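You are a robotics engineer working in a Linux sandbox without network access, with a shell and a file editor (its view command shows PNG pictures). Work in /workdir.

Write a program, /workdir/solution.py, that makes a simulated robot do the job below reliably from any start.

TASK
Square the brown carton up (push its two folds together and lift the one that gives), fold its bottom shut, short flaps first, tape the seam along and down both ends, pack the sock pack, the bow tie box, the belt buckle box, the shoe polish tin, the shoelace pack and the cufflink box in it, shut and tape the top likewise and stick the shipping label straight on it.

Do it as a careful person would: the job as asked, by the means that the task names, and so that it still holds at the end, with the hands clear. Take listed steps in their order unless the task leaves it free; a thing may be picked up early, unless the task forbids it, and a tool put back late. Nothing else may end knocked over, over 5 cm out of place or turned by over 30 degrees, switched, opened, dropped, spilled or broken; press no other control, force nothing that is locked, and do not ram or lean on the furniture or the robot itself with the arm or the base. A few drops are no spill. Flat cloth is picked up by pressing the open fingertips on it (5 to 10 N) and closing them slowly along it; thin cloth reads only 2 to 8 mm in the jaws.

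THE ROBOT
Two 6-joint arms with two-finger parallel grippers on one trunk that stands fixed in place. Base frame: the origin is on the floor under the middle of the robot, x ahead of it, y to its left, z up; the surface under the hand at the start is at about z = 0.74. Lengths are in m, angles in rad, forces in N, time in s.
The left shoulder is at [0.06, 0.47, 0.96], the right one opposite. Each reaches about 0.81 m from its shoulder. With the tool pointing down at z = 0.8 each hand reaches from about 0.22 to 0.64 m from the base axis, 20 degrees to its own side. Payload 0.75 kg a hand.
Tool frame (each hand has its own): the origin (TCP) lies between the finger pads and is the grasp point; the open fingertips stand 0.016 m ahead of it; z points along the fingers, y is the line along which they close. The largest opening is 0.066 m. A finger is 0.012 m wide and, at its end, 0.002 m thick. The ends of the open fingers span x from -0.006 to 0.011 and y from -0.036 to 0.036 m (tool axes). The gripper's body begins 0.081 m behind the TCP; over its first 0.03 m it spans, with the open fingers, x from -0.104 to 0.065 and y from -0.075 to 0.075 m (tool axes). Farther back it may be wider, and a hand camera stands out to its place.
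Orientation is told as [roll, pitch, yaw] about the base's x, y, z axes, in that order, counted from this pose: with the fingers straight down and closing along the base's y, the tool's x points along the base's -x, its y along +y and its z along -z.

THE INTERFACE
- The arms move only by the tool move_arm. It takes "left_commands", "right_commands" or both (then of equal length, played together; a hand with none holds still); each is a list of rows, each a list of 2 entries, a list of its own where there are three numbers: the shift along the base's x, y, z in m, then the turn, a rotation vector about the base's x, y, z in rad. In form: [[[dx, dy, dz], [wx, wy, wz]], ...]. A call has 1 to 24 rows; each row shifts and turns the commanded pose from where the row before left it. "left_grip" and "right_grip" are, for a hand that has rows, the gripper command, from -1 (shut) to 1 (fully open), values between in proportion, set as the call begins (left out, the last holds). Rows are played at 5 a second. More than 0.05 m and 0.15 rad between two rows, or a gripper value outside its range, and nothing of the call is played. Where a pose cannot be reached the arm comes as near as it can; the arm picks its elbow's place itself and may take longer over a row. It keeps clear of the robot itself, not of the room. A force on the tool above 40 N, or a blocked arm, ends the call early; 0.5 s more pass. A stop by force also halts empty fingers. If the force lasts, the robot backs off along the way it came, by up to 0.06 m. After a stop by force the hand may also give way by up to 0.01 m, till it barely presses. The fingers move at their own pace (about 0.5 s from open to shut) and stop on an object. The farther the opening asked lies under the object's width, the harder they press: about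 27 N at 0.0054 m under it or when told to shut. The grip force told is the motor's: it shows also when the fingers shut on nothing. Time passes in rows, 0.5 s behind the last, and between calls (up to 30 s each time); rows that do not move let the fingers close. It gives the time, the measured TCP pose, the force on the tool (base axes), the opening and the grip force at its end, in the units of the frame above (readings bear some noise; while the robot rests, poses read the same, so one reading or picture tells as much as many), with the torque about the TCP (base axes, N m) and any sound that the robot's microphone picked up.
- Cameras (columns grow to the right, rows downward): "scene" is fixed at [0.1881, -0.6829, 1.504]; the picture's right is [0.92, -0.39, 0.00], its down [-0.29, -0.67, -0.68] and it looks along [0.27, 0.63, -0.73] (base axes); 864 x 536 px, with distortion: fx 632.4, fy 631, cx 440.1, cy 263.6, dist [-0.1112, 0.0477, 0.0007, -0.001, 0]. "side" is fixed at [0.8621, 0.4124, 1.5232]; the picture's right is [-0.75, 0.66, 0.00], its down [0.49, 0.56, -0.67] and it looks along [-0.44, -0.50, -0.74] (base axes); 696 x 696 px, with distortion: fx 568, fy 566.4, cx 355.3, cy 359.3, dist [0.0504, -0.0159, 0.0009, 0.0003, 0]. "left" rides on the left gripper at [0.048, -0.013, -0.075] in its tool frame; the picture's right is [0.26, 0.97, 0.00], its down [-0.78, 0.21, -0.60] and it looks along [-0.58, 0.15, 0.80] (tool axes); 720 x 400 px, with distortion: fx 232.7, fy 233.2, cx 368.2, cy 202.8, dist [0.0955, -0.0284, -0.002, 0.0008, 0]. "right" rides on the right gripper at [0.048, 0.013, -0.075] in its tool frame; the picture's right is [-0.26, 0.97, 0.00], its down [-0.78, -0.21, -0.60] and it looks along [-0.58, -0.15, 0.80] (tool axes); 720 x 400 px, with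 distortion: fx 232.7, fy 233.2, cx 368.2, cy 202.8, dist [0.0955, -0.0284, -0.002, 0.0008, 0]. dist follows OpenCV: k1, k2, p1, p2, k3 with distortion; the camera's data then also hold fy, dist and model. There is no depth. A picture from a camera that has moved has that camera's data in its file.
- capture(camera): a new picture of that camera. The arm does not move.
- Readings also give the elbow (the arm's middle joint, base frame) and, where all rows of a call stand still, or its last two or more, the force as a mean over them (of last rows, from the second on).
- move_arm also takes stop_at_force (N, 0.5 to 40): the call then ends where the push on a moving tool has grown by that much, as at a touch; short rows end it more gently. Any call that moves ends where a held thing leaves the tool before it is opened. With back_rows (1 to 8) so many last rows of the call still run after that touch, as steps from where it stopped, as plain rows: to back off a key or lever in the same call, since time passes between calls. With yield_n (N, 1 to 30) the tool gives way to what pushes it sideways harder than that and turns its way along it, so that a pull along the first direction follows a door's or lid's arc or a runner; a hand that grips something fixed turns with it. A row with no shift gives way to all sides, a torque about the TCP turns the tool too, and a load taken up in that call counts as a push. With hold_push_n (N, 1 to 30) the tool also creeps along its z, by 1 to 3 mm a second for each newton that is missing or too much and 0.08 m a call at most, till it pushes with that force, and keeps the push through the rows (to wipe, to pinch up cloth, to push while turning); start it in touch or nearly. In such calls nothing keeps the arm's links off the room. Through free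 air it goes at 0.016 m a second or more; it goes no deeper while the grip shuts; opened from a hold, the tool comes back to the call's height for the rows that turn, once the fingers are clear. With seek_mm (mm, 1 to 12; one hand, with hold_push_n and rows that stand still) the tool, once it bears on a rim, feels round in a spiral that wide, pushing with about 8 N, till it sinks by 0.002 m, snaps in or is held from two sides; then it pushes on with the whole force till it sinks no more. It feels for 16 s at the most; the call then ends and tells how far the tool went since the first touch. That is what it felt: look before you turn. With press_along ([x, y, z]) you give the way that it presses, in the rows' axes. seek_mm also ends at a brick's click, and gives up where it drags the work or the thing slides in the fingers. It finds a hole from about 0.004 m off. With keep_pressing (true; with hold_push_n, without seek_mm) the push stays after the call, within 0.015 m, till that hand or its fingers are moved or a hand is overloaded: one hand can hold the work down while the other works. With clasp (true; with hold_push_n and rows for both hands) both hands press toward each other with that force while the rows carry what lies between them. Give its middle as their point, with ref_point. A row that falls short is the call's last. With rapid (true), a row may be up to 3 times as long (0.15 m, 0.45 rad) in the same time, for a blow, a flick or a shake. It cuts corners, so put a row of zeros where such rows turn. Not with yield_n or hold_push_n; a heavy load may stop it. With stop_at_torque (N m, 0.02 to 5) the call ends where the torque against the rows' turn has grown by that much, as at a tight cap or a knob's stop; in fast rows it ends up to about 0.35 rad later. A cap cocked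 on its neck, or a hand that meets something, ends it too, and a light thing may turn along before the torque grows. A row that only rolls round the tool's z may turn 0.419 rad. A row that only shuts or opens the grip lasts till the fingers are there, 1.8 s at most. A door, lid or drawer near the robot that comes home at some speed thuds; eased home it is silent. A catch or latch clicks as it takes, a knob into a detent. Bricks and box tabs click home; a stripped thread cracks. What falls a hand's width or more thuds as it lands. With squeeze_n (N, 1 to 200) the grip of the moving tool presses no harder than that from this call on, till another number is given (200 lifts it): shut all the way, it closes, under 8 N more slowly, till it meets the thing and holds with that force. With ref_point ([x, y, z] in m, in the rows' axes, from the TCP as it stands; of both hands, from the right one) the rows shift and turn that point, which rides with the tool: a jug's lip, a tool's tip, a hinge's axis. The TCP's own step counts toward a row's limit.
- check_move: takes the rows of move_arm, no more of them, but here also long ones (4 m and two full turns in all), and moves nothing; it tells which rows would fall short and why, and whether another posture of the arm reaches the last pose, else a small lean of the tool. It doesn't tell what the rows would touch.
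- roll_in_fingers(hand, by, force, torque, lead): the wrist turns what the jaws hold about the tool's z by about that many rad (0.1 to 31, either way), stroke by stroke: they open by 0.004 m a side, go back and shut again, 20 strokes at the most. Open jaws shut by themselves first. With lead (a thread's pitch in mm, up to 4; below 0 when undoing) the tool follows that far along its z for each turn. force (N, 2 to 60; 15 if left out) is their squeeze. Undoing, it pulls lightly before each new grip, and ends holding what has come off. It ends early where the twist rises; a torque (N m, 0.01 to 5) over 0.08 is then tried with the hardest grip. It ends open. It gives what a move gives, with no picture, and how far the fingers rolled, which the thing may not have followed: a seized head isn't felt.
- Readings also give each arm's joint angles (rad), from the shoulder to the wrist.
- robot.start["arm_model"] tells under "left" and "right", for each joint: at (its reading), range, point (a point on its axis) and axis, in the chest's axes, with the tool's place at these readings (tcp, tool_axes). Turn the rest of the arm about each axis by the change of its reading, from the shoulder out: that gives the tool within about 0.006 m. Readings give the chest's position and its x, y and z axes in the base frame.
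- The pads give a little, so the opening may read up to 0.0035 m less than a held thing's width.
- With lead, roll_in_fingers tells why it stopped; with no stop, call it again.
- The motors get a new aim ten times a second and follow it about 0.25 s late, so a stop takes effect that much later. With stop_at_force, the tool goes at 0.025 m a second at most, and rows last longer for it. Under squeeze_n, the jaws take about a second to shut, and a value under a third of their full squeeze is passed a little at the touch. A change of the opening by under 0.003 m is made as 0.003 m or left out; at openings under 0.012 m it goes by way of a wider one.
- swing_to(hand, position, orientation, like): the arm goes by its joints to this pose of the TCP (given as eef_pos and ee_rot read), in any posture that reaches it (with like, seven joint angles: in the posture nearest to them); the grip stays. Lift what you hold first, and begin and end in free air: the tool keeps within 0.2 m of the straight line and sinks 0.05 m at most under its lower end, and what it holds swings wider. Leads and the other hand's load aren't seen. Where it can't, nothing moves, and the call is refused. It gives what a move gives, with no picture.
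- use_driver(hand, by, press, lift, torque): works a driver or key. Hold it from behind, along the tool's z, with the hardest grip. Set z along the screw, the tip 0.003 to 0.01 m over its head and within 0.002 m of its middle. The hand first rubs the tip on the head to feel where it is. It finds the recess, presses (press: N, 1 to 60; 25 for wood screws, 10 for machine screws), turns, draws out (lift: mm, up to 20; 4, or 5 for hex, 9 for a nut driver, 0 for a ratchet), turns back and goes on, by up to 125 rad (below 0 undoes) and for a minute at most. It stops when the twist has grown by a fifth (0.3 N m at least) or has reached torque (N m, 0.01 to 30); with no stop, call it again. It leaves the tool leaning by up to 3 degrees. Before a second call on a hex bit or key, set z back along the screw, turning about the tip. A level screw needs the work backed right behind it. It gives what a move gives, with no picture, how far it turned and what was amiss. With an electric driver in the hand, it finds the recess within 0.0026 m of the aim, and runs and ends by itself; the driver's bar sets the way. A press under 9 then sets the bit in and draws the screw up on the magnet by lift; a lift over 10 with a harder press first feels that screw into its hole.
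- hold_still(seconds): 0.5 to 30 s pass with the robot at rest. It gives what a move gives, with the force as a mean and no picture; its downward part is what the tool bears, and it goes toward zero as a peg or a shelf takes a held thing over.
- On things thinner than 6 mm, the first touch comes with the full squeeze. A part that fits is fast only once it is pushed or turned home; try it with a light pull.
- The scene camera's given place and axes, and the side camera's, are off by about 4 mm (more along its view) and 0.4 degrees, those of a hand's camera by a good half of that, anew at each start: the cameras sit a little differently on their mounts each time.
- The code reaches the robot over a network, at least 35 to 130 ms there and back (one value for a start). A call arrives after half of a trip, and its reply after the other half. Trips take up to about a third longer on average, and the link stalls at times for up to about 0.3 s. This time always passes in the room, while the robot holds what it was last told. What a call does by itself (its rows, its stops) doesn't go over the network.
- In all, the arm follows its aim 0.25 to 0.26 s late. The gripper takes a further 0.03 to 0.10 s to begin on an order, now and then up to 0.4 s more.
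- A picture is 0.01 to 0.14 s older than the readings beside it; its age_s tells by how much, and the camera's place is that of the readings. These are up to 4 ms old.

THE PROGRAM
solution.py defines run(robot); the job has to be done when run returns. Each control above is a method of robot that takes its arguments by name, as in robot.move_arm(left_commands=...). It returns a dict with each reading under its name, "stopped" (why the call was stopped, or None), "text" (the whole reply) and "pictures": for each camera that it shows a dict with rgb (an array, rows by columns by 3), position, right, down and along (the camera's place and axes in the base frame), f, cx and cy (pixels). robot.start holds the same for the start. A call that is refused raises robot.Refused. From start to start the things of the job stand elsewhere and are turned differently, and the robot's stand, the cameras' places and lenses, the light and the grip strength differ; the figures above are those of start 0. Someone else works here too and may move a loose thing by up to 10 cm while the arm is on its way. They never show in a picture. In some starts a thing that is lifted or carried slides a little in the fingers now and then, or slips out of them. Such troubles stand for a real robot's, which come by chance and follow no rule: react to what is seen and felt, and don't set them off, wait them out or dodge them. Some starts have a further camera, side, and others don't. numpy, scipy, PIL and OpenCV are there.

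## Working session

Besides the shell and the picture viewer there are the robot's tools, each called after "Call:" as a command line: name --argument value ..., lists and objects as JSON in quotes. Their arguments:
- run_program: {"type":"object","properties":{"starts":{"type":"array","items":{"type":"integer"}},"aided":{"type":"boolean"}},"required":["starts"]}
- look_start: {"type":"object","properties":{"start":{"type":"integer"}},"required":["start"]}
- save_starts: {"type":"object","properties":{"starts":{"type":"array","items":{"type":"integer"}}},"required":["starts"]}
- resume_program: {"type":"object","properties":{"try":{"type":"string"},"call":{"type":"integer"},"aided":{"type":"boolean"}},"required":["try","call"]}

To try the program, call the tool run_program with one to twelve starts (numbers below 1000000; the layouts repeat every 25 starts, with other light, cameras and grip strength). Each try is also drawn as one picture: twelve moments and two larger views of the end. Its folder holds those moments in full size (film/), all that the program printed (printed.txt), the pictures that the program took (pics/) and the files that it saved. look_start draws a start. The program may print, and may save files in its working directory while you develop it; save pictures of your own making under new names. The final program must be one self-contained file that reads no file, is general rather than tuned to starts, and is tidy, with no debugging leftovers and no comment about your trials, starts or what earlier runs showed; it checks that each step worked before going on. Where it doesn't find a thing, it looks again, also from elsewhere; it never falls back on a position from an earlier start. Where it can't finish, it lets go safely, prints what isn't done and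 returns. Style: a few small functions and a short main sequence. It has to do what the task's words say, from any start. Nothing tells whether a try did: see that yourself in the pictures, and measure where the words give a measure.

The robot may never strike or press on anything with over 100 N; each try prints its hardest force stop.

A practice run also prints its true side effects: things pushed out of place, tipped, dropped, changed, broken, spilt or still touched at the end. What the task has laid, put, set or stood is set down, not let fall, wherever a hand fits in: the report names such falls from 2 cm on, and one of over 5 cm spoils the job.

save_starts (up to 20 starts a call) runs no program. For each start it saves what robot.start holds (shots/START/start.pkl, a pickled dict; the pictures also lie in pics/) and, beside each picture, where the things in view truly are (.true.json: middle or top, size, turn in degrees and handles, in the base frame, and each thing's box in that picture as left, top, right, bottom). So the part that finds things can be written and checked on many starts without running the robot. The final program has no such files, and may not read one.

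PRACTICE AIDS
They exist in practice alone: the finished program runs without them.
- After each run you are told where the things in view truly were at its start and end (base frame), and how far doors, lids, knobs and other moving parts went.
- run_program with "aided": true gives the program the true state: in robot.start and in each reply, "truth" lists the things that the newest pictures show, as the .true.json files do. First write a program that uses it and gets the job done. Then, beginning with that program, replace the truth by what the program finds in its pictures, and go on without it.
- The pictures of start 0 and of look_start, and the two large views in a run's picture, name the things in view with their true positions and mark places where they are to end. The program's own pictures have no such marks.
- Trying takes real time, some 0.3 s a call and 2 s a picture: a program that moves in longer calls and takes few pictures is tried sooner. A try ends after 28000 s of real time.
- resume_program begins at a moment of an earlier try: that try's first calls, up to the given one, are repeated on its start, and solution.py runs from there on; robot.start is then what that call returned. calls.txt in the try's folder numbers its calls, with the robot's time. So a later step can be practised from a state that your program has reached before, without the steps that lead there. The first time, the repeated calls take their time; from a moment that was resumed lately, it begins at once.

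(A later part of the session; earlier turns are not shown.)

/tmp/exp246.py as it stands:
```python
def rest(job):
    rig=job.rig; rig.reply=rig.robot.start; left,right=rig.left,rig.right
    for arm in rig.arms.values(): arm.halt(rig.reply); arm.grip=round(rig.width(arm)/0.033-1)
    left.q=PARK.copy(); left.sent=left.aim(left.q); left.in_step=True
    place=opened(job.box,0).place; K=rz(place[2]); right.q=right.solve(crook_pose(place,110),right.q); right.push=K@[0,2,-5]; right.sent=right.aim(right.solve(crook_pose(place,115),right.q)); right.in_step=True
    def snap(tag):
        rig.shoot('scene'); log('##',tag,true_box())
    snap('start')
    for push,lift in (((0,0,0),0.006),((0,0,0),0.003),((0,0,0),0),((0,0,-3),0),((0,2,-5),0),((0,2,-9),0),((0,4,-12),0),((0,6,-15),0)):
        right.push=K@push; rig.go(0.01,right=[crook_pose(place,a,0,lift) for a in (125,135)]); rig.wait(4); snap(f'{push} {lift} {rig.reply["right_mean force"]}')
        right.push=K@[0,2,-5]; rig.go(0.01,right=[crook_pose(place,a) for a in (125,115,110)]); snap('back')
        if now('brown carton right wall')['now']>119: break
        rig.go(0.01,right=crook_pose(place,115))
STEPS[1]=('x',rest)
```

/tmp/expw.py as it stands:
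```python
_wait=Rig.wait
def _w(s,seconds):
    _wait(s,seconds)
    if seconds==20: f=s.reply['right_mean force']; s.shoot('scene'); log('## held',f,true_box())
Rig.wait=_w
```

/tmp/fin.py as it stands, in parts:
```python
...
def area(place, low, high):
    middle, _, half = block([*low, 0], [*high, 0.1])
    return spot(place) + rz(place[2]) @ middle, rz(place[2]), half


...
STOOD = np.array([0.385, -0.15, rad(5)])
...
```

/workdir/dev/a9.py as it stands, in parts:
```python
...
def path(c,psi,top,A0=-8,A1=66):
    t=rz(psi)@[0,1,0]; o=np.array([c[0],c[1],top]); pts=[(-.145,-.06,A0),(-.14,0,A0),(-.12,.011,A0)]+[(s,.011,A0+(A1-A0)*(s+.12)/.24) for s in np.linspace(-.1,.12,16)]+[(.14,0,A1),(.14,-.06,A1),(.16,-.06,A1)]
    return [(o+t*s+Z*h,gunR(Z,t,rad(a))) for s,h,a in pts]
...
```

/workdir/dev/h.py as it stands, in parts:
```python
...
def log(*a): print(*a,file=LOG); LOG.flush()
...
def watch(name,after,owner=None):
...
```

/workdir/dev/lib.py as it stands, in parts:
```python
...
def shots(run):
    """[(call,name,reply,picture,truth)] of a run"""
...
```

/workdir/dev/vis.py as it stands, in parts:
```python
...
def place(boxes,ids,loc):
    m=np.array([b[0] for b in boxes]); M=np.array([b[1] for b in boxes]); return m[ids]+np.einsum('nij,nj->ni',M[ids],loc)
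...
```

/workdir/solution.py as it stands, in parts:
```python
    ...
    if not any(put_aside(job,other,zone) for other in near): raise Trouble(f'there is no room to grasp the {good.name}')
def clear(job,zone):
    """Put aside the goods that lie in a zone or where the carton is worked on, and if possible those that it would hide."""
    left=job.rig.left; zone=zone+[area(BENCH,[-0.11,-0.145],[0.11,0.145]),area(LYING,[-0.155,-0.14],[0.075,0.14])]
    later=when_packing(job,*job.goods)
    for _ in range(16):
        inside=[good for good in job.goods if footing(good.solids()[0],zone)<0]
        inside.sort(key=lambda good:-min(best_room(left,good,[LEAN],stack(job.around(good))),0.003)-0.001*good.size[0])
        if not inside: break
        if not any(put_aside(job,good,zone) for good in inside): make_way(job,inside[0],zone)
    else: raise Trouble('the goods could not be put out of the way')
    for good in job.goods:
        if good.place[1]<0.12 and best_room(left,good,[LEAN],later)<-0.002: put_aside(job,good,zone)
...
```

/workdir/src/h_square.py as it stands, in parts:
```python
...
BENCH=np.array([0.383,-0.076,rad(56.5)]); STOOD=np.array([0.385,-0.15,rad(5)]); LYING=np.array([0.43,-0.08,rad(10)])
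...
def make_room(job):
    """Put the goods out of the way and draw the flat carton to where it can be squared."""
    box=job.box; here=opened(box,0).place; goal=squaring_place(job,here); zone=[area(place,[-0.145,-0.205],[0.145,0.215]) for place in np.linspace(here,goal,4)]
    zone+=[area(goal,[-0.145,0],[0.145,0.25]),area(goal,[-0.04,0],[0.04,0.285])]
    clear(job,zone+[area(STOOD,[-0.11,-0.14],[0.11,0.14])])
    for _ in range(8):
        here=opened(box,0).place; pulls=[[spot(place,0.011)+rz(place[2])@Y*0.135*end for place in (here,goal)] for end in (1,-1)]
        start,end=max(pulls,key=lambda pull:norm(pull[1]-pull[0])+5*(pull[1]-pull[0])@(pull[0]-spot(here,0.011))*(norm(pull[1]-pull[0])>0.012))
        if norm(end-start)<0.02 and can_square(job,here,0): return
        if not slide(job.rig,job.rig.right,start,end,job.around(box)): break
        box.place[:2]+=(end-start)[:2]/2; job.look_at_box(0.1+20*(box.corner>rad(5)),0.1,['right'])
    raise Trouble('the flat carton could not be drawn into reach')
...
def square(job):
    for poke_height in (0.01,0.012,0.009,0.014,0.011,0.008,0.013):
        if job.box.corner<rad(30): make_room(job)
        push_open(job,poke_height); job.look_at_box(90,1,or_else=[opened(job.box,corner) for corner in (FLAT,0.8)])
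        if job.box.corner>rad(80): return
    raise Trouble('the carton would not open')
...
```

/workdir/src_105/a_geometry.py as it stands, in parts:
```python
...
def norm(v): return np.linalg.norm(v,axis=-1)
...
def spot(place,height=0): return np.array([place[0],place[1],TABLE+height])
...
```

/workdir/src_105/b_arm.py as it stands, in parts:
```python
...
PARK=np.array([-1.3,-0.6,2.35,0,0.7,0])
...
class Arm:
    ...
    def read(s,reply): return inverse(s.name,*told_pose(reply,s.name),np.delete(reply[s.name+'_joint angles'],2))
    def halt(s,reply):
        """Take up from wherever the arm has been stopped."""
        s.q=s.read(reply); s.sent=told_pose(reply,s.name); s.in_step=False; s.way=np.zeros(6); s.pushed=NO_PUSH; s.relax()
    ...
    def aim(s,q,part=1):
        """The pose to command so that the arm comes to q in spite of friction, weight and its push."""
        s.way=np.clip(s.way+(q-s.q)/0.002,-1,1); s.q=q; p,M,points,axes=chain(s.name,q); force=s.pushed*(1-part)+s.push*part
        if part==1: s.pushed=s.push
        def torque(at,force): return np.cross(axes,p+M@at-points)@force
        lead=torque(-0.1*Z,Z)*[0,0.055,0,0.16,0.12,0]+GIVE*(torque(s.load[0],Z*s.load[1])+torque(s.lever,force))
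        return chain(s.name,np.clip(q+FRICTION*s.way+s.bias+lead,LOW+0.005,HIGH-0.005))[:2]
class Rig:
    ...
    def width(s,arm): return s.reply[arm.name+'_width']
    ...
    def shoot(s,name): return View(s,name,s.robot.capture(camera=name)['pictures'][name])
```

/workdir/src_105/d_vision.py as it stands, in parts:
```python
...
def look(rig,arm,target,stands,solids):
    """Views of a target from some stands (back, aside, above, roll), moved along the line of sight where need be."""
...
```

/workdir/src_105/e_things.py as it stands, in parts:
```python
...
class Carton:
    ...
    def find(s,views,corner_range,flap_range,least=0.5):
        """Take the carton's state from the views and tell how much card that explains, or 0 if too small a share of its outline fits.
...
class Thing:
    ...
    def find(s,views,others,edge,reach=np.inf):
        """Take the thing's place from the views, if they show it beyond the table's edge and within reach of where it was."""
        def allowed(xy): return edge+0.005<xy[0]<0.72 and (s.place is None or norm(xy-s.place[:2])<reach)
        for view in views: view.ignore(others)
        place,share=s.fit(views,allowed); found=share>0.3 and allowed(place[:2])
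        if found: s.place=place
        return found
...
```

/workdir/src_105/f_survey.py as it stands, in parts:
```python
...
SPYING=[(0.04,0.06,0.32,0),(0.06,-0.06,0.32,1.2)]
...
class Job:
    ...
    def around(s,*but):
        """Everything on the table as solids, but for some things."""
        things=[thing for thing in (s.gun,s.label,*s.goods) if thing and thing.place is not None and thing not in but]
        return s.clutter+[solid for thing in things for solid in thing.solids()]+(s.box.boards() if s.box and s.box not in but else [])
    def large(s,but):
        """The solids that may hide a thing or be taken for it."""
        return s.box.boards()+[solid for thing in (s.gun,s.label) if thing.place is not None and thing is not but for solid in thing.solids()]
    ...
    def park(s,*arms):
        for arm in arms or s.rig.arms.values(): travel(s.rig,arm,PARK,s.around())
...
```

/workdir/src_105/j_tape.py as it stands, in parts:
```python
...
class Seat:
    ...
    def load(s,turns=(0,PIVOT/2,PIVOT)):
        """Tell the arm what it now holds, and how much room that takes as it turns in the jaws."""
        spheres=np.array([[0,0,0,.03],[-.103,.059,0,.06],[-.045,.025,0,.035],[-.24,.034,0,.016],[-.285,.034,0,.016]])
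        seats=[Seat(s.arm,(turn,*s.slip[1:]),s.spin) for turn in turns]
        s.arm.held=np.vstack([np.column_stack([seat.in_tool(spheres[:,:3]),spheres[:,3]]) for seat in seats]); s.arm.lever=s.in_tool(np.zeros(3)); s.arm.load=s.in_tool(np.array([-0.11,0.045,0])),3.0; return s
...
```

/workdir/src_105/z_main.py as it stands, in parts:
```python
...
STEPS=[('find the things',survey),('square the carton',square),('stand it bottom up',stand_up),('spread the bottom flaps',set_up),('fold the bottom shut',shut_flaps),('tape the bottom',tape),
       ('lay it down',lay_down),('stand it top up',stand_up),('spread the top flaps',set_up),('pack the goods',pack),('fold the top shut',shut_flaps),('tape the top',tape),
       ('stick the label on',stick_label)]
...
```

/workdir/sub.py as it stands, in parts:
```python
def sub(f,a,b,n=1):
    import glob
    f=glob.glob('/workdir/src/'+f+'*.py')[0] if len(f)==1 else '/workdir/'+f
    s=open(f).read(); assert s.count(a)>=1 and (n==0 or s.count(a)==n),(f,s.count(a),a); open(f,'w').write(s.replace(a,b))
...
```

View /workdir/runs/113_start246/film.png

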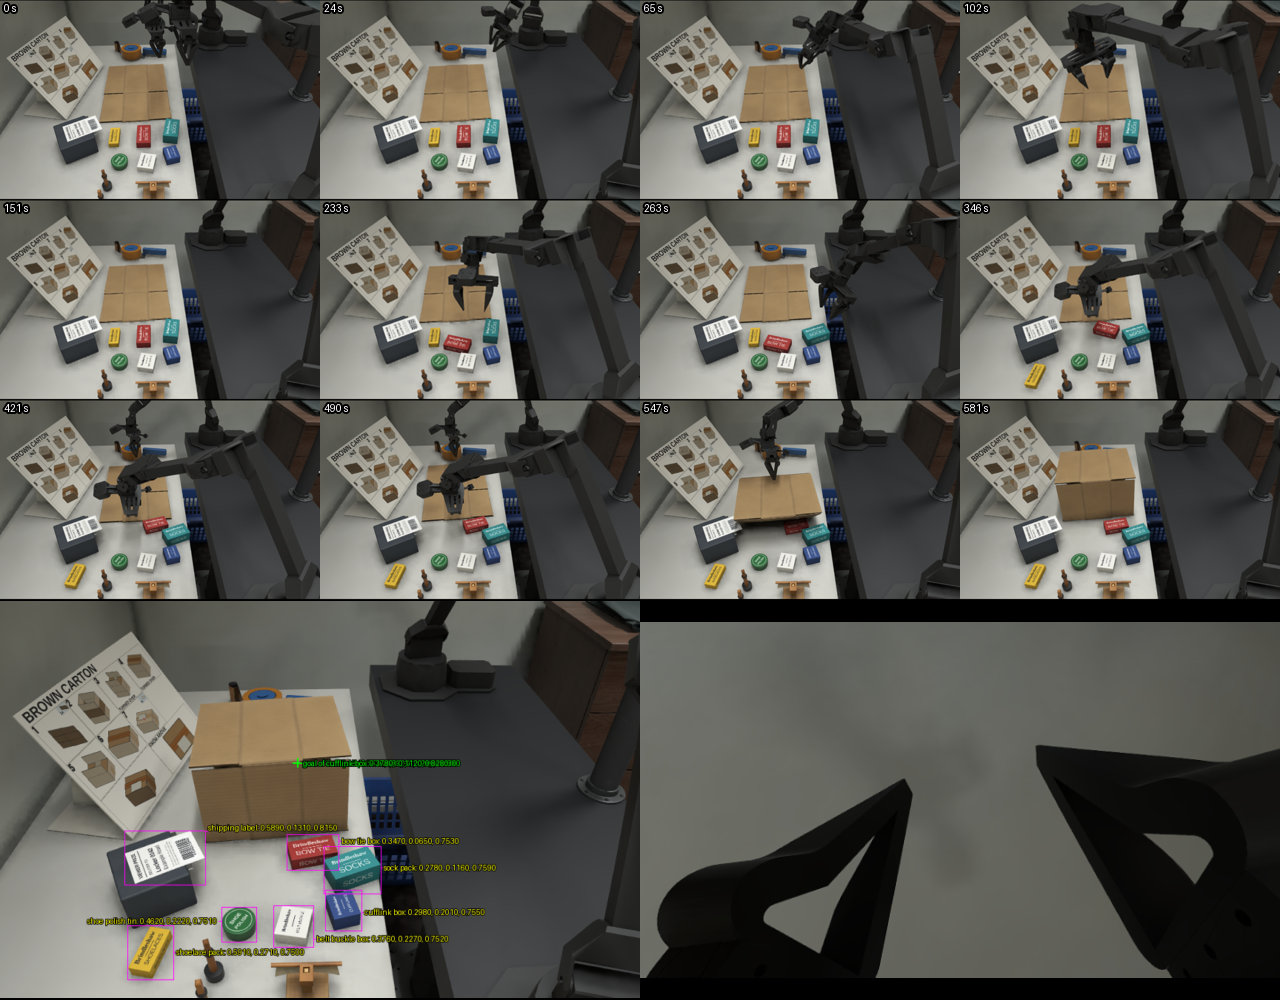

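```bash
cd /workdir && python3 - <<'E'
exec(open('/workdir/dev/lib.py').read())
import glob
def hist(d):
    f=open(d+'/shots.pkl','rb'); out=[]
    while True:
        try: out.append(pickle.load(f))
        except EOFError: return out
last=None
for s in hist('runs/113_start246'):
    for t in s[5]:
        if t['name']=='bow tie box' and (t['centre'],t['yaw'])!=last: last=(t['centre'],t['yaw']); print(s[0],s[1],last)
E
W=120 ./rows 113_start246 126 158 | grep -v '^##'; sed -n 60,70p src/e_things.py; cat dev/h2.py | head -40
```

```text
1 scene ([0.39, 0.114, 0.753], -89.0)
98 left ([0.409, 0.151, 0.753], 163.0)
163 left ([0.382, 0.082, 0.753], 160.0)
186 left ([0.349, 0.06, 0.753], -163.0)
258 scene ([0.347, 0.065, 0.753], -167.0)
126 m l at [.147 .756 1.038] err [0 -5 1] w .064 F [2.6, 4.0, 3.3]
127 m l at [.146 .756 1.037] err [-1 -5 1] w .0 F [.0, 1.0, -.2]
128 m l at [.555 .218 .93] err [16 50 15] w .0 F [-6.8, 6.4, .7]
129 m l at [.537 .169 .916] err [-2 1 1] w .0 F [-7.3, 5.8, 1.1]
130 m l at [.486 .113 .83] err [-1 -1 5] w .0 F [-6.1, 6.9, 2.0]
131 m l at [.484 .114 .797] err [-2 1 1] w .0 F [-.5, -1.0, 3.6]
132 m l at [.483 .115 .779] err [-3 2 -3] w .0 F [-5.4, 7.2, 4.8]
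133 m l at [.487 .113 .778] err [0 -1 3] push [-0. -0. -5.] w .0 F [-7.5, 6.0, 15.3]
134 m l at [.487 .112 .778] err [1 -1 0] push [-0. -0. -5.] w .0 F [-2.6, 3.0, 1.6]
135 m l at [.48 .103 .779] err [4 0 1] push [-1.4 -1.4 -5.] w .0 F [-3.3, 6.9, 9.0]
136 m l at [.465 .091 .778] err [0 -2 0] push [-1.4 -1.4 -5.] w .0 F [-2.7, 6.4, 6.7]
137 m l at [.465 .09 .778] err [0 -2 0] push [-1.4 -1.4 -5.] w .0 F [1.9, -1.1, 6.5]
138 m l at [.463 .089 .828] err [-2 -3 2] w .0 F [-.8, 1.1, -5.3]
139 capture left
140 capture scene
141 m l at [.464 .089 .829] err [-1 -3 4] w .0503 F [.0, .1, -4.1]
142 m l at [.513 .149 .878] err [0 2 1] w .0503 F [.6, -.4, -5.1]
143 m l at [.474 .108 .853] err [-2 0 3] w .0503 F [-9.0, 7.8, .8]
144 capture left
145 capture scene
146 m l at [.474 .09 .794] err [0 1 2] w .0503 F [-7.5, 7.9, 2.9]
147 m l at [.474 .089 .79] err [1 -1 -2] w .0503 F [-9.6, 8.1, 3.2]
148 m l at [.474 .088 .792] err [0 -1 0] w .0503 F [2.8, -3.6, -3.1]
149 m l at [.473 .09 .777] err [-1 1 1] w .0503 F [1.3, -1.0, 4.3]
150 m l at [.475 .092 .762] err [2 2 0] w .0503 F [.4, .1, 4.5]
151 m l at [.475 .092 .762] err [2 2 0] w .05 F [8.7, -4.6, -1.3]
152 m l at [.469 .082 .764] err [-5 -7 2] w .0503 F [3.1, -2.9, -2.5]
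153 m l at [.475 .089 .763] err [1 0 1] w .0503 F [1.3, -2.2, 3.3]
154 m l at [.475 .09 .762] err [1 0 0] w .0382 F [-.5, .4, 2.6]
155 m l at [.475 .09 .762] err [1 1 0] w .0323 F [.0, -1.2, 3.6]
156 m l at [.475 .091 .832] err [1 2 0] w .0323 F [.9, -1.0, -5.2]
157 m l at [.498 .108 .994] err [1 3 1] w .0323 F [-15.5, 5.6, -2.4]
158 m l at [.596 .295 .851] err [-2 4 0] w .0323 F [-.6, .3, 2.1]
    def find(s,views,others,edge,reach=np.inf):
        """Take the thing's place from the views, if they show it beyond the table's edge and within reach of where it was."""
        def allowed(xy): return edge+0.005<xy[0]<0.72 and (s.place is None or norm(xy-s.place[:2])<reach)
        for view in views: view.ignore(others)
        place,share=s.fit(views,allowed); found=share>0.3 and allowed(place[:2])
        if found: s.place=place
        return found
class Gun(Thing):
    """The tape gun. Its place is that of its roll, with x along the handle to the front; `roller` is from there. Where it has
    fallen on its other face, a plate hides much of it, and its place is that of the half of the roll's hub that shows."""
    name='tape gun'; home=None; overturned=False; headings=np.arange(0,6.2,0.26); roller=np.array([0.103,-0.059,0.029])
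def thing_error(s):
    t=TRUTH.get({'tape gun':'blue tape gun','label':'shipping label'}.get(s.name,s.name))
    if not t or s.place is None: return ''
    p,K=s.frame(); yaw=t['yaw']
    if s.name=='tape gun': p=p+K@[-0.041,-0.008,0]; period=360
    elif s.name=='label': yaw+=90; period=180
    else: period=1e-3 if s.round else 90 if s.size[0]<0.06 else 180
    return f"ERR {np.round((p-t['centre'])[:2]*1000).astype(int)} {wrap(deg(s.place[2])-yaw,period):.0f}"
watch('match',lambda out,t,*a,**k:SHARE.__setitem__(0,out[1]))
watch('find',lambda out,t,s,views,*a:log('##',COUNT[0],s.name,out,f'{SHARE[0]:.2f} {t:.1f}s',s.place,thing_error(s)),Thing)
watch('measure_seat',lambda out,t,*a:log('##',COUNT[0],'seat',out.slip,f'{SHARE[0]:.2f}'))
_withdraw=withdraw
def withdraw(job):
    if sys.exc_info()[1]: log('## TROUBLE',COUNT[0],repr(sys.exc_info()[1]),'>'.join(f.name for f in traceback.extract_tb(sys.exc_info()[2])))
    _withdraw(job)
for _n in ('tape_gaps','label_skew','is_packed','put_aside','free_up','pass_over','slide','set_down','take','roll_up','roll_down','fold','hold_down','gives','lift_fold','feel_wall'): watch(_n,lambda out,t,*a,_n=_n:log('##',COUNT[0],_n,out,*[x.name for x in a if isinstance(x,Good)],f'{t:.0f}s'))
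watch('box_moved',lambda out,t,*a:log('##',COUNT[0],'moved',out),Job)
```

```bash
cd /workdir && cat > /tmp/mine.py <<'E'
import glob,pickle,re,numpy as np,os
G=['bow tie box','sock pack','shoelace pack','belt buckle box','cufflink box','shoe polish tin','blue tape gun','shipping label']
n=0
for d in sorted(glob.glob('/workdir/runs/*')):
    r=os.path.basename(d)[:3]
    if not r.isdigit() or int(r)<78 or not os.path.exists(d+'/shots.pkl'): continue
    L=open(d+'/log.txt').read()
    if 'STEP 0' not in L: continue
    f=open(d+'/shots.pkl','rb'); S=[]
    while True:
        try: S.append(pickle.load(f))
        except EOFError: break
    if not any(s[5] for s in S): continue
    n+=1
    steps=[(int(b),int(a)) for a,b in re.findall(r'## STEP (\d+) .* at call (\d+)',L)]
    ev=[(int(a),b,c) for a,b,c in re.findall(r'## (\d+) (take|set_down|free_up|pass_over) \S+ (.*?) \d+s',L)]
    for g in G[:6]:
        last=None
        for s in S:
            for t in s[5]:
                if t['name']!=g: continue
                c=np.array(t['centre'])
                if last is not None and np.linalg.norm(c-last[1])>0.02:
                    st=max([k for a,k in steps if a<=s[0]])
                    handled=any(e[2]==g and last[0]-2<=e[0]<=s[0]+4 for e in ev)
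                    if not handled and st<10 and not(st==9 and last[1][1]<0.03): print(os.path.basename(d),g,'step',st,'calls',last[0],s[0],last[1][:2],c[:2],'%.0f mm'%(1000*np.linalg.norm(c-last[1])),t['yaw']-last[2])
                last=(s[0],c,t['yaw'])
print(n)
E
python3 /tmp/mine.py
```

```text
078_start1 sock pack step 9 calls 1351 1362 [0.631 0.487] [0.633 0.516] 29 mm -2.0
078_start1 belt buckle box step 1 calls 529 554 [0.427 0.224] [0.421 0.256] 33 mm -8.0
083_start56 bow tie box step 1 calls 76 86 [0.462 0.098] [0.421 0.174] 86 mm 5.0
083_start59 belt buckle box step 1 calls 98 108 [0.445 0.036] [0.491 0.08 ] 64 mm -4.0
085_start90 sock pack step 9 calls 578 586 [0.277 0.132] [0.341 0.103] 70 mm 1.0
085_start96 shoelace pack step 1 calls 124 131 [0.492 0.114] [0.4   0.109] 92 mm 20.0
085_start97 sock pack step 9 calls 604 612 [0.331 0.156] [0.402 0.151] 71 mm 0.0
086_start63 bow tie box step 1 calls 76 87 [0.387 0.084] [0.444 0.029] 79 mm -10.0
091_start116 bow tie box step 9 calls 615 624 [0.573 0.295] [0.549 0.278] 29 mm -1.0
091_start121 bow tie box step 1 calls 75 84 [0.39  0.114] [0.442 0.145] 61 mm -7.0
091_start126 shoe polish tin step 9 calls 574 578 [0.511 0.233] [0.564 0.212] 57 mm 6.0
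095_start1003 belt buckle box step 9 calls 740 753 [0.377 0.177] [0.368 0.122] 56 mm 0.0
095_start1023 bow tie box step 9 calls 595 604 [0.648 0.303] [0.657 0.359] 57 mm -3.0
095_start1024 bow tie box step 1 calls 78 88 [0.507 0.162] [0.425 0.177] 83 mm 4.0
095_start115 sock pack step 1 calls 80 88 [0.302 0.104] [0.296 0.173] 70 mm -340.0
097_start219 sock pack step 9 calls 706 715 [0.313 0.382] [0.328 0.354] 32 mm -1.0
097_start221 bow tie box step 9 calls 596 604 [0.573 0.263] [0.562 0.33 ] 68 mm -6.0
113_start220 bow tie box step 1 calls 80 94 [0.44  0.103] [0.448 0.165] 63 mm 1.0
113_start246 bow tie box step 1 calls 145 163 [0.409 0.151] [0.382 0.082] 74 mm -3.0
113_start246 bow tie box step 1 calls 173 186 [0.382 0.082] [0.349 0.06 ] 40 mm -323.0
113_start52 cufflink box step 1 calls 182 195 [0.287 0.057] [ 0.32  -0.028] 91 mm 1.0
85
```

```bash
cd /workdir && python3 - <<'E'
exec(open('/workdir/sub.py').read())
sub('g','''def clear(job,zone):''','''def goods_moved(job):
    """Whether a fresh look beside the bench shows that goods have been moved since they were last seen; notes their new places."""
    left=job.rig.left; views=look(job.rig,left,spot(BENCH)+0.18*Y,SPYING,job.around()); job.park(left); views.append(job.rig.shoot('scene')); moved=False
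    for good in job.goods:
        seen=copy.copy(good)
        if seen.find(views,job.large(good),job.edge,0.14) and norm(seen.place[:2]-good.place[:2])>0.025: good.place=seen.place; moved=True
    return moved
def clear(job,zone):''')
sub('h','''zone+=[area(goal,[-0.145,0],[0.145,0.25]),area(goal,[-0.04,0],[0.04,0.285])]
    clear(job,zone+[area(STOOD,[-0.11,-0.14],[0.11,0.14])])
''','''zone+=[area(goal,[-0.145,0],[0.145,0.25]),area(goal,[-0.04,0],[0.04,0.285]),area(STOOD,[-0.11,-0.14],[0.11,0.14])]; clear(job,zone)
    if goods_moved(job): clear(job,zone)
''')
E
grep -n "def look(" -A14 src/d_vision.py; grep -n "def ignore" -A10 src/d_vision.py
cat >> /tmp/expw.py <<'E'
watch('goods_moved',lambda out,t,job:log('##',COUNT[0],'goods_moved',out,f'{t:.0f}s',[g.level for g in job.goods]))
E
cat /tmp/expw.py > /tmp/exp246.py; cat >> /tmp/exp246.py <<'E'
def rest(job):
    rig=job.rig; rig.reply=rig.robot.start; COUNT[0]=166
    for arm in rig.arms.values(): arm.halt(rig.reply); arm.grip=rig.width(arm)/0.033-1; arm.q=PARK.copy(); arm.sent=arm.aim(arm.q); arm.in_step=False
    for g,pl in zip(job.goods,([0.412,0.153,-0.297],[0.28,0.119,0.387],[0.592,0.271,1.39])): log(g.name); g.place=np.array(pl)
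    square(job)
STEPS[1]=('x',rest)
E
EXP=/tmp/exp246.py ./mk 4 113_start246 1
```

```text
140:def look(rig,arm,target,stands,solids):
141-    """Views of a target from some stands (back, aside, above, roll), moved along the line of sight where need be."""
142-    ahead=unit((target-shoulder(arm.name))*[1,1,0]); views=[]
143-    for back,aside,above,roll in stands:
144-        for more in (0,0.04,-0.04,0.08,-0.08,0.12,-0.12,0.16,0.2,0.25,0.3,0.35):
145-            eye=np.minimum(target-ahead*(back+more)+np.cross(Z,ahead)*aside+Z*above,[0.54,1,2])
146-            try:
147-                q=arm.solve(view_pose(arm,target,eye,roll),WRISTS[0])
148-                if q[2]>0.8 and min(gaps(body(arm,q),stack(ROOM+solids)).min(),own_room(body(arm,q))+0.012)>0.02: travel(rig,arm,q,solids); views.append(rig.shoot(arm.name)); break
149-            except Unreachable: continue
150-    return views
67:    def ignore(s,solids):
68-        """From now on, leave out the pixels in which these solids show."""
69-        mask,window=s.mask(map(corners,solids)); s.heed=np.ones(s.size[::-1],bool); s.heed[window]=mask<0.5
70-    def blobs(s,paint,height,least,most):
71-        """Where the patches of a paint with an area between least and most lie, if they are that high above the table."""
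72-        _,_,stats,middles=cv2.connectedComponentsWithStats((s.likeness(paint)*s.heed>20).astype(np.uint8))
73-        rays=s.rays(np.nan_to_num(middles)); depth=(TABLE+height-s.position[2])/rays[:,2]; points=s.position+rays*depth[:,None]; area=stats[:,4]*(depth/s.focus[0])**2
74-        return list(points[(depth>0)&(area>least)&(area<most)&(points[:,0]>0.2)&(points[:,0]<0.8)&(np.abs(points[:,1])<0.75),:2][:20])
75-    def cover(s,paint,hulls,weight=1):
76-        """Sum of a paint's likeness over the picture of some convex hulls, and the area of that picture; a weight of -1 cuts a hole."""
77-        mask,window=s.mask(hulls); like=s.likeness(paint)[window]*s.heed[window]*mask; return weight*like.sum()/100,weight*np.abs(like).sum()/100
```

```bash
cd /workdir && ls && diff -r src src_105; cat /tmp/exp246.py; ls runs | tail -20
```

```text
__pycache__
aside
dev
dry
final.py
final_096.py
final_101.py
final_105.py
lg
ls2
mk
pics
rows
runs
shots
sm
solution.py
src
src_096
src_101
src_105
start0
sub.py
v
diff -r src/g_goods.py src_105/g_goods.py
154,160d153
< def goods_moved(job):
<     """Whether a fresh look beside the bench shows that goods have been moved since they were last seen; notes their new places."""
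<     left=job.rig.left; views=look(job.rig,left,spot(BENCH)+0.18*Y,SPYING,job.around()); job.park(left); views.append(job.rig.shoot('scene')); moved=False
<     for good in job.goods:
<         seen=copy.copy(good)
<         if seen.find(views,job.large(good),job.edge,0.14) and norm(seen.place[:2]-good.place[:2])>0.025: good.place=seen.place; moved=True
<     return moved
diff -r src/h_square.py src_105/h_square.py
45,46c45,46
<     zone+=[area(goal,[-0.145,0],[0.145,0.25]),area(goal,[-0.04,0],[0.04,0.285]),area(STOOD,[-0.11,-0.14],[0.11,0.14])]; clear(job,zone)
<     if goods_moved(job): clear(job,zone)
---
>     zone+=[area(goal,[-0.145,0],[0.145,0.25]),area(goal,[-0.04,0],[0.04,0.285])]
>     clear(job,zone+[area(STOOD,[-0.11,-0.14],[0.11,0.14])])
74,75c74
<     """Open the walls, follow the right fold up and over, and bend the walls so far that they spring back square.
<     The folds go no farther than that, so the fingertip holds them there only lightly."""
---
>     """Open the walls, follow the right fold up and over, and bend the walls so far that they spring back square."""
77c76
<     def bend(push,*angles,lift=0): right.push=K@push; rig.go(0.01,right=[crook_pose(place,angle,0,lift) for angle in angles])
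---
>     def arc(*angles): return [crook_pose(place,angle) for angle in angles]
80c79
<         bend([0,6,-11],*[max(start,77)]*3); left.relax()
---
>         right.push=K@[0,6,-11]; rig.go(0.01,right=arc(*[max(start,77)]*3)); left.relax()
82,83c81,82
<         bend([0,3,-12],84,90); bend([0,2,-5],100,110,115); bend(NO_PUSH,125,135,lift=0.002); rig.wait(20)
<         bend([0,2,-5],130,120,110,100,90); job.box=opened(job.box)
---
>         for push,angles in (([0,3,-12],(84,90)),([0,2,-5],(100,110,115)),([0,2,-5],(125,135))): right.push=K@push; rig.go(0.01,right=arc(*angles))
>         rig.wait(20); rig.go(0.01,right=arc(130,120,110,100,90)); job.box=opened(job.box)
_wait=Rig.wait
def _w(s,seconds):
    _wait(s,seconds)
    if seconds==20: f=s.reply['right_mean force']; s.shoot('scene'); log('## held',f,true_box())
Rig.wait=_w
watch('goods_moved',lambda out,t,job:log('##',COUNT[0],'goods_moved',out,f'{t:.0f}s',[g.level for g in job.goods]))
def rest(job):
    rig=job.rig; rig.reply=rig.robot.start; COUNT[0]=166
    for arm in rig.arms.values(): arm.halt(rig.reply); arm.grip=rig.width(arm)/0.033-1; arm.q=PARK.copy(); arm.sent=arm.aim(arm.q); arm.in_step=False
    for g,pl in zip(job.goods,([0.412,0.153,-0.297],[0.28,0.119,0.387],[0.592,0.271,1.39])): log(g.name); g.place=np.array(pl)
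    square(job)
STEPS[1]=('x',rest)
105_start244
105_start245
105_start246
105_start247
105_start248
106_start246
107_start246
108_start246
109_start246
110_start246
111_start246
112_start246
113_start220
113_start221
113_start246
113_start27
113_start36
113_start52
x231
x246
```

Call:
resume_program --try "113_start246" --call 166 --aided true

```text
start 246: the program ran to its end; ended at 651 s after 143 calls; force stops 0; side effects: none; picture: runs/114_start246/film.png
truly, at the start (base frame, m): brown carton middle [0.431, -0.092, 0.742], turned -87.0 degrees; sock pack middle [0.293, 0.097, 0.759], turned -100.0 degrees; brown carton inside top [0.384, -0.095, 0.828], turned -87.0 degrees; bow tie box middle [0.39, 0.114, 0.753], turned -89.0 degrees; belt buckle box middle [0.376, 0.227, 0.752], turned -101.0 degrees; shoe polish tin middle [0.462, 0.222, 0.751], turned -121.0 degrees; shoelace pack middle [0.492, 0.114, 0.75], turned -88.0 degrees; cufflink box middle [0.298, 0.201, 0.755], turned -76.0 degrees; shipping label middle [0.589, 0.131, 0.815], turned -61.0 degrees; brown carton left bottom flap middle [0.337, -0.062, 0.749], turned to 0.0 degrees (shut 90.0, open 0.0); brown carton front bottom flap middle [0.335, -0.098, 0.742], turned to 0.0 degrees (shut 90.0, open 0.0); brown carton left wall middle [0.429, -0.057, 0.749], turned to 2.0 degrees (shut 90.0, open 0.0); brown carton back bottom flap middle [0.344, -0.267, 0.752], turned to 0.0 degrees (shut 90.0, open 0.0); brown carton back wall middle [0.441, -0.262, 0.752], turned to 178.0 degrees (shut 90.0, open 0.0); brown carton left top flap middle [0.522, -0.052, 0.749], turned to 0.0 degrees (shut 90.0, open 0.0); brown carton front top flap middle [0.527, -0.087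, 0.742], turned to 0.0 degrees (shut 90.0, open 0.0)
truly, at the end (base frame, m): brown carton middle [0.33, -0.149, 0.879], turned -34.0 degrees; sock pack middle [0.278, 0.116, 0.759], turned -158.0 degrees; brown carton inside top [0.379, -0.077, 0.926], turned -34.0 degrees; bow tie box middle [0.423, 0.153, 0.753], turned -177.0 degrees; belt buckle box middle [0.376, 0.227, 0.752], turned -101.0 degrees; shoe polish tin middle [0.462, 0.222, 0.751], turned -121.0 degrees; shoelace pack middle [0.591, 0.271, 0.75], turned -101.0 degrees; cufflink box middle [0.298, 0.201, 0.755], turned -76.0 degrees; shipping label middle [0.589, 0.131, 0.815], turned -61.0 degrees; model cannon middle [0.306, 0.582, 0.751], turned -115.0 degrees; ship hull middle [0.5, 0.696, 0.791], turned -90.0 degrees; small sail middle [0.355, 0.442, 0.779], turned -90.0 degrees
truly, parts that move: brown carton left bottom flap turns from 90 (shut) to 0 (open) degrees: 0 at the start, 0 to 0 on the way, -0 at the end; brown carton front bottom flap turns from 90 (shut) to 0 (open) degrees: 0 at the start, -38.7 to 0.6 on the way, -16.8 at the end; brown carton left wall turns from 90 (shut) to 0 (open) degrees: 2 at the start, 2 to 91.8 on the way, 87.9 at the end; brown carton back bottom flap turns from 90 (shut) to 0 (open) degrees: 0 at the start, -43.4 to 0.5 on the way, -20.2 at the end; brown carton back wall turns from 90 (shut) to 0 (open) degrees: 178 at the start, 45 to 178 on the way, 92.1 at the end; brown carton left top flap turns from 90 (shut) to 0 (open) degrees: 0 at the start, 0 to 1.3 on the way, 1.2 at the end; brown carton front top flap turns from 90 (shut) to 0 (open) degrees: 0 at the start, -0.4 to 1.2 on the way, -0.4 at the end; brown carton right bottom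 flap turns from 90 (shut) to 0 (open) degrees: -0 at the start, -0 to -0 on the way, 0 at the end
done 3
```

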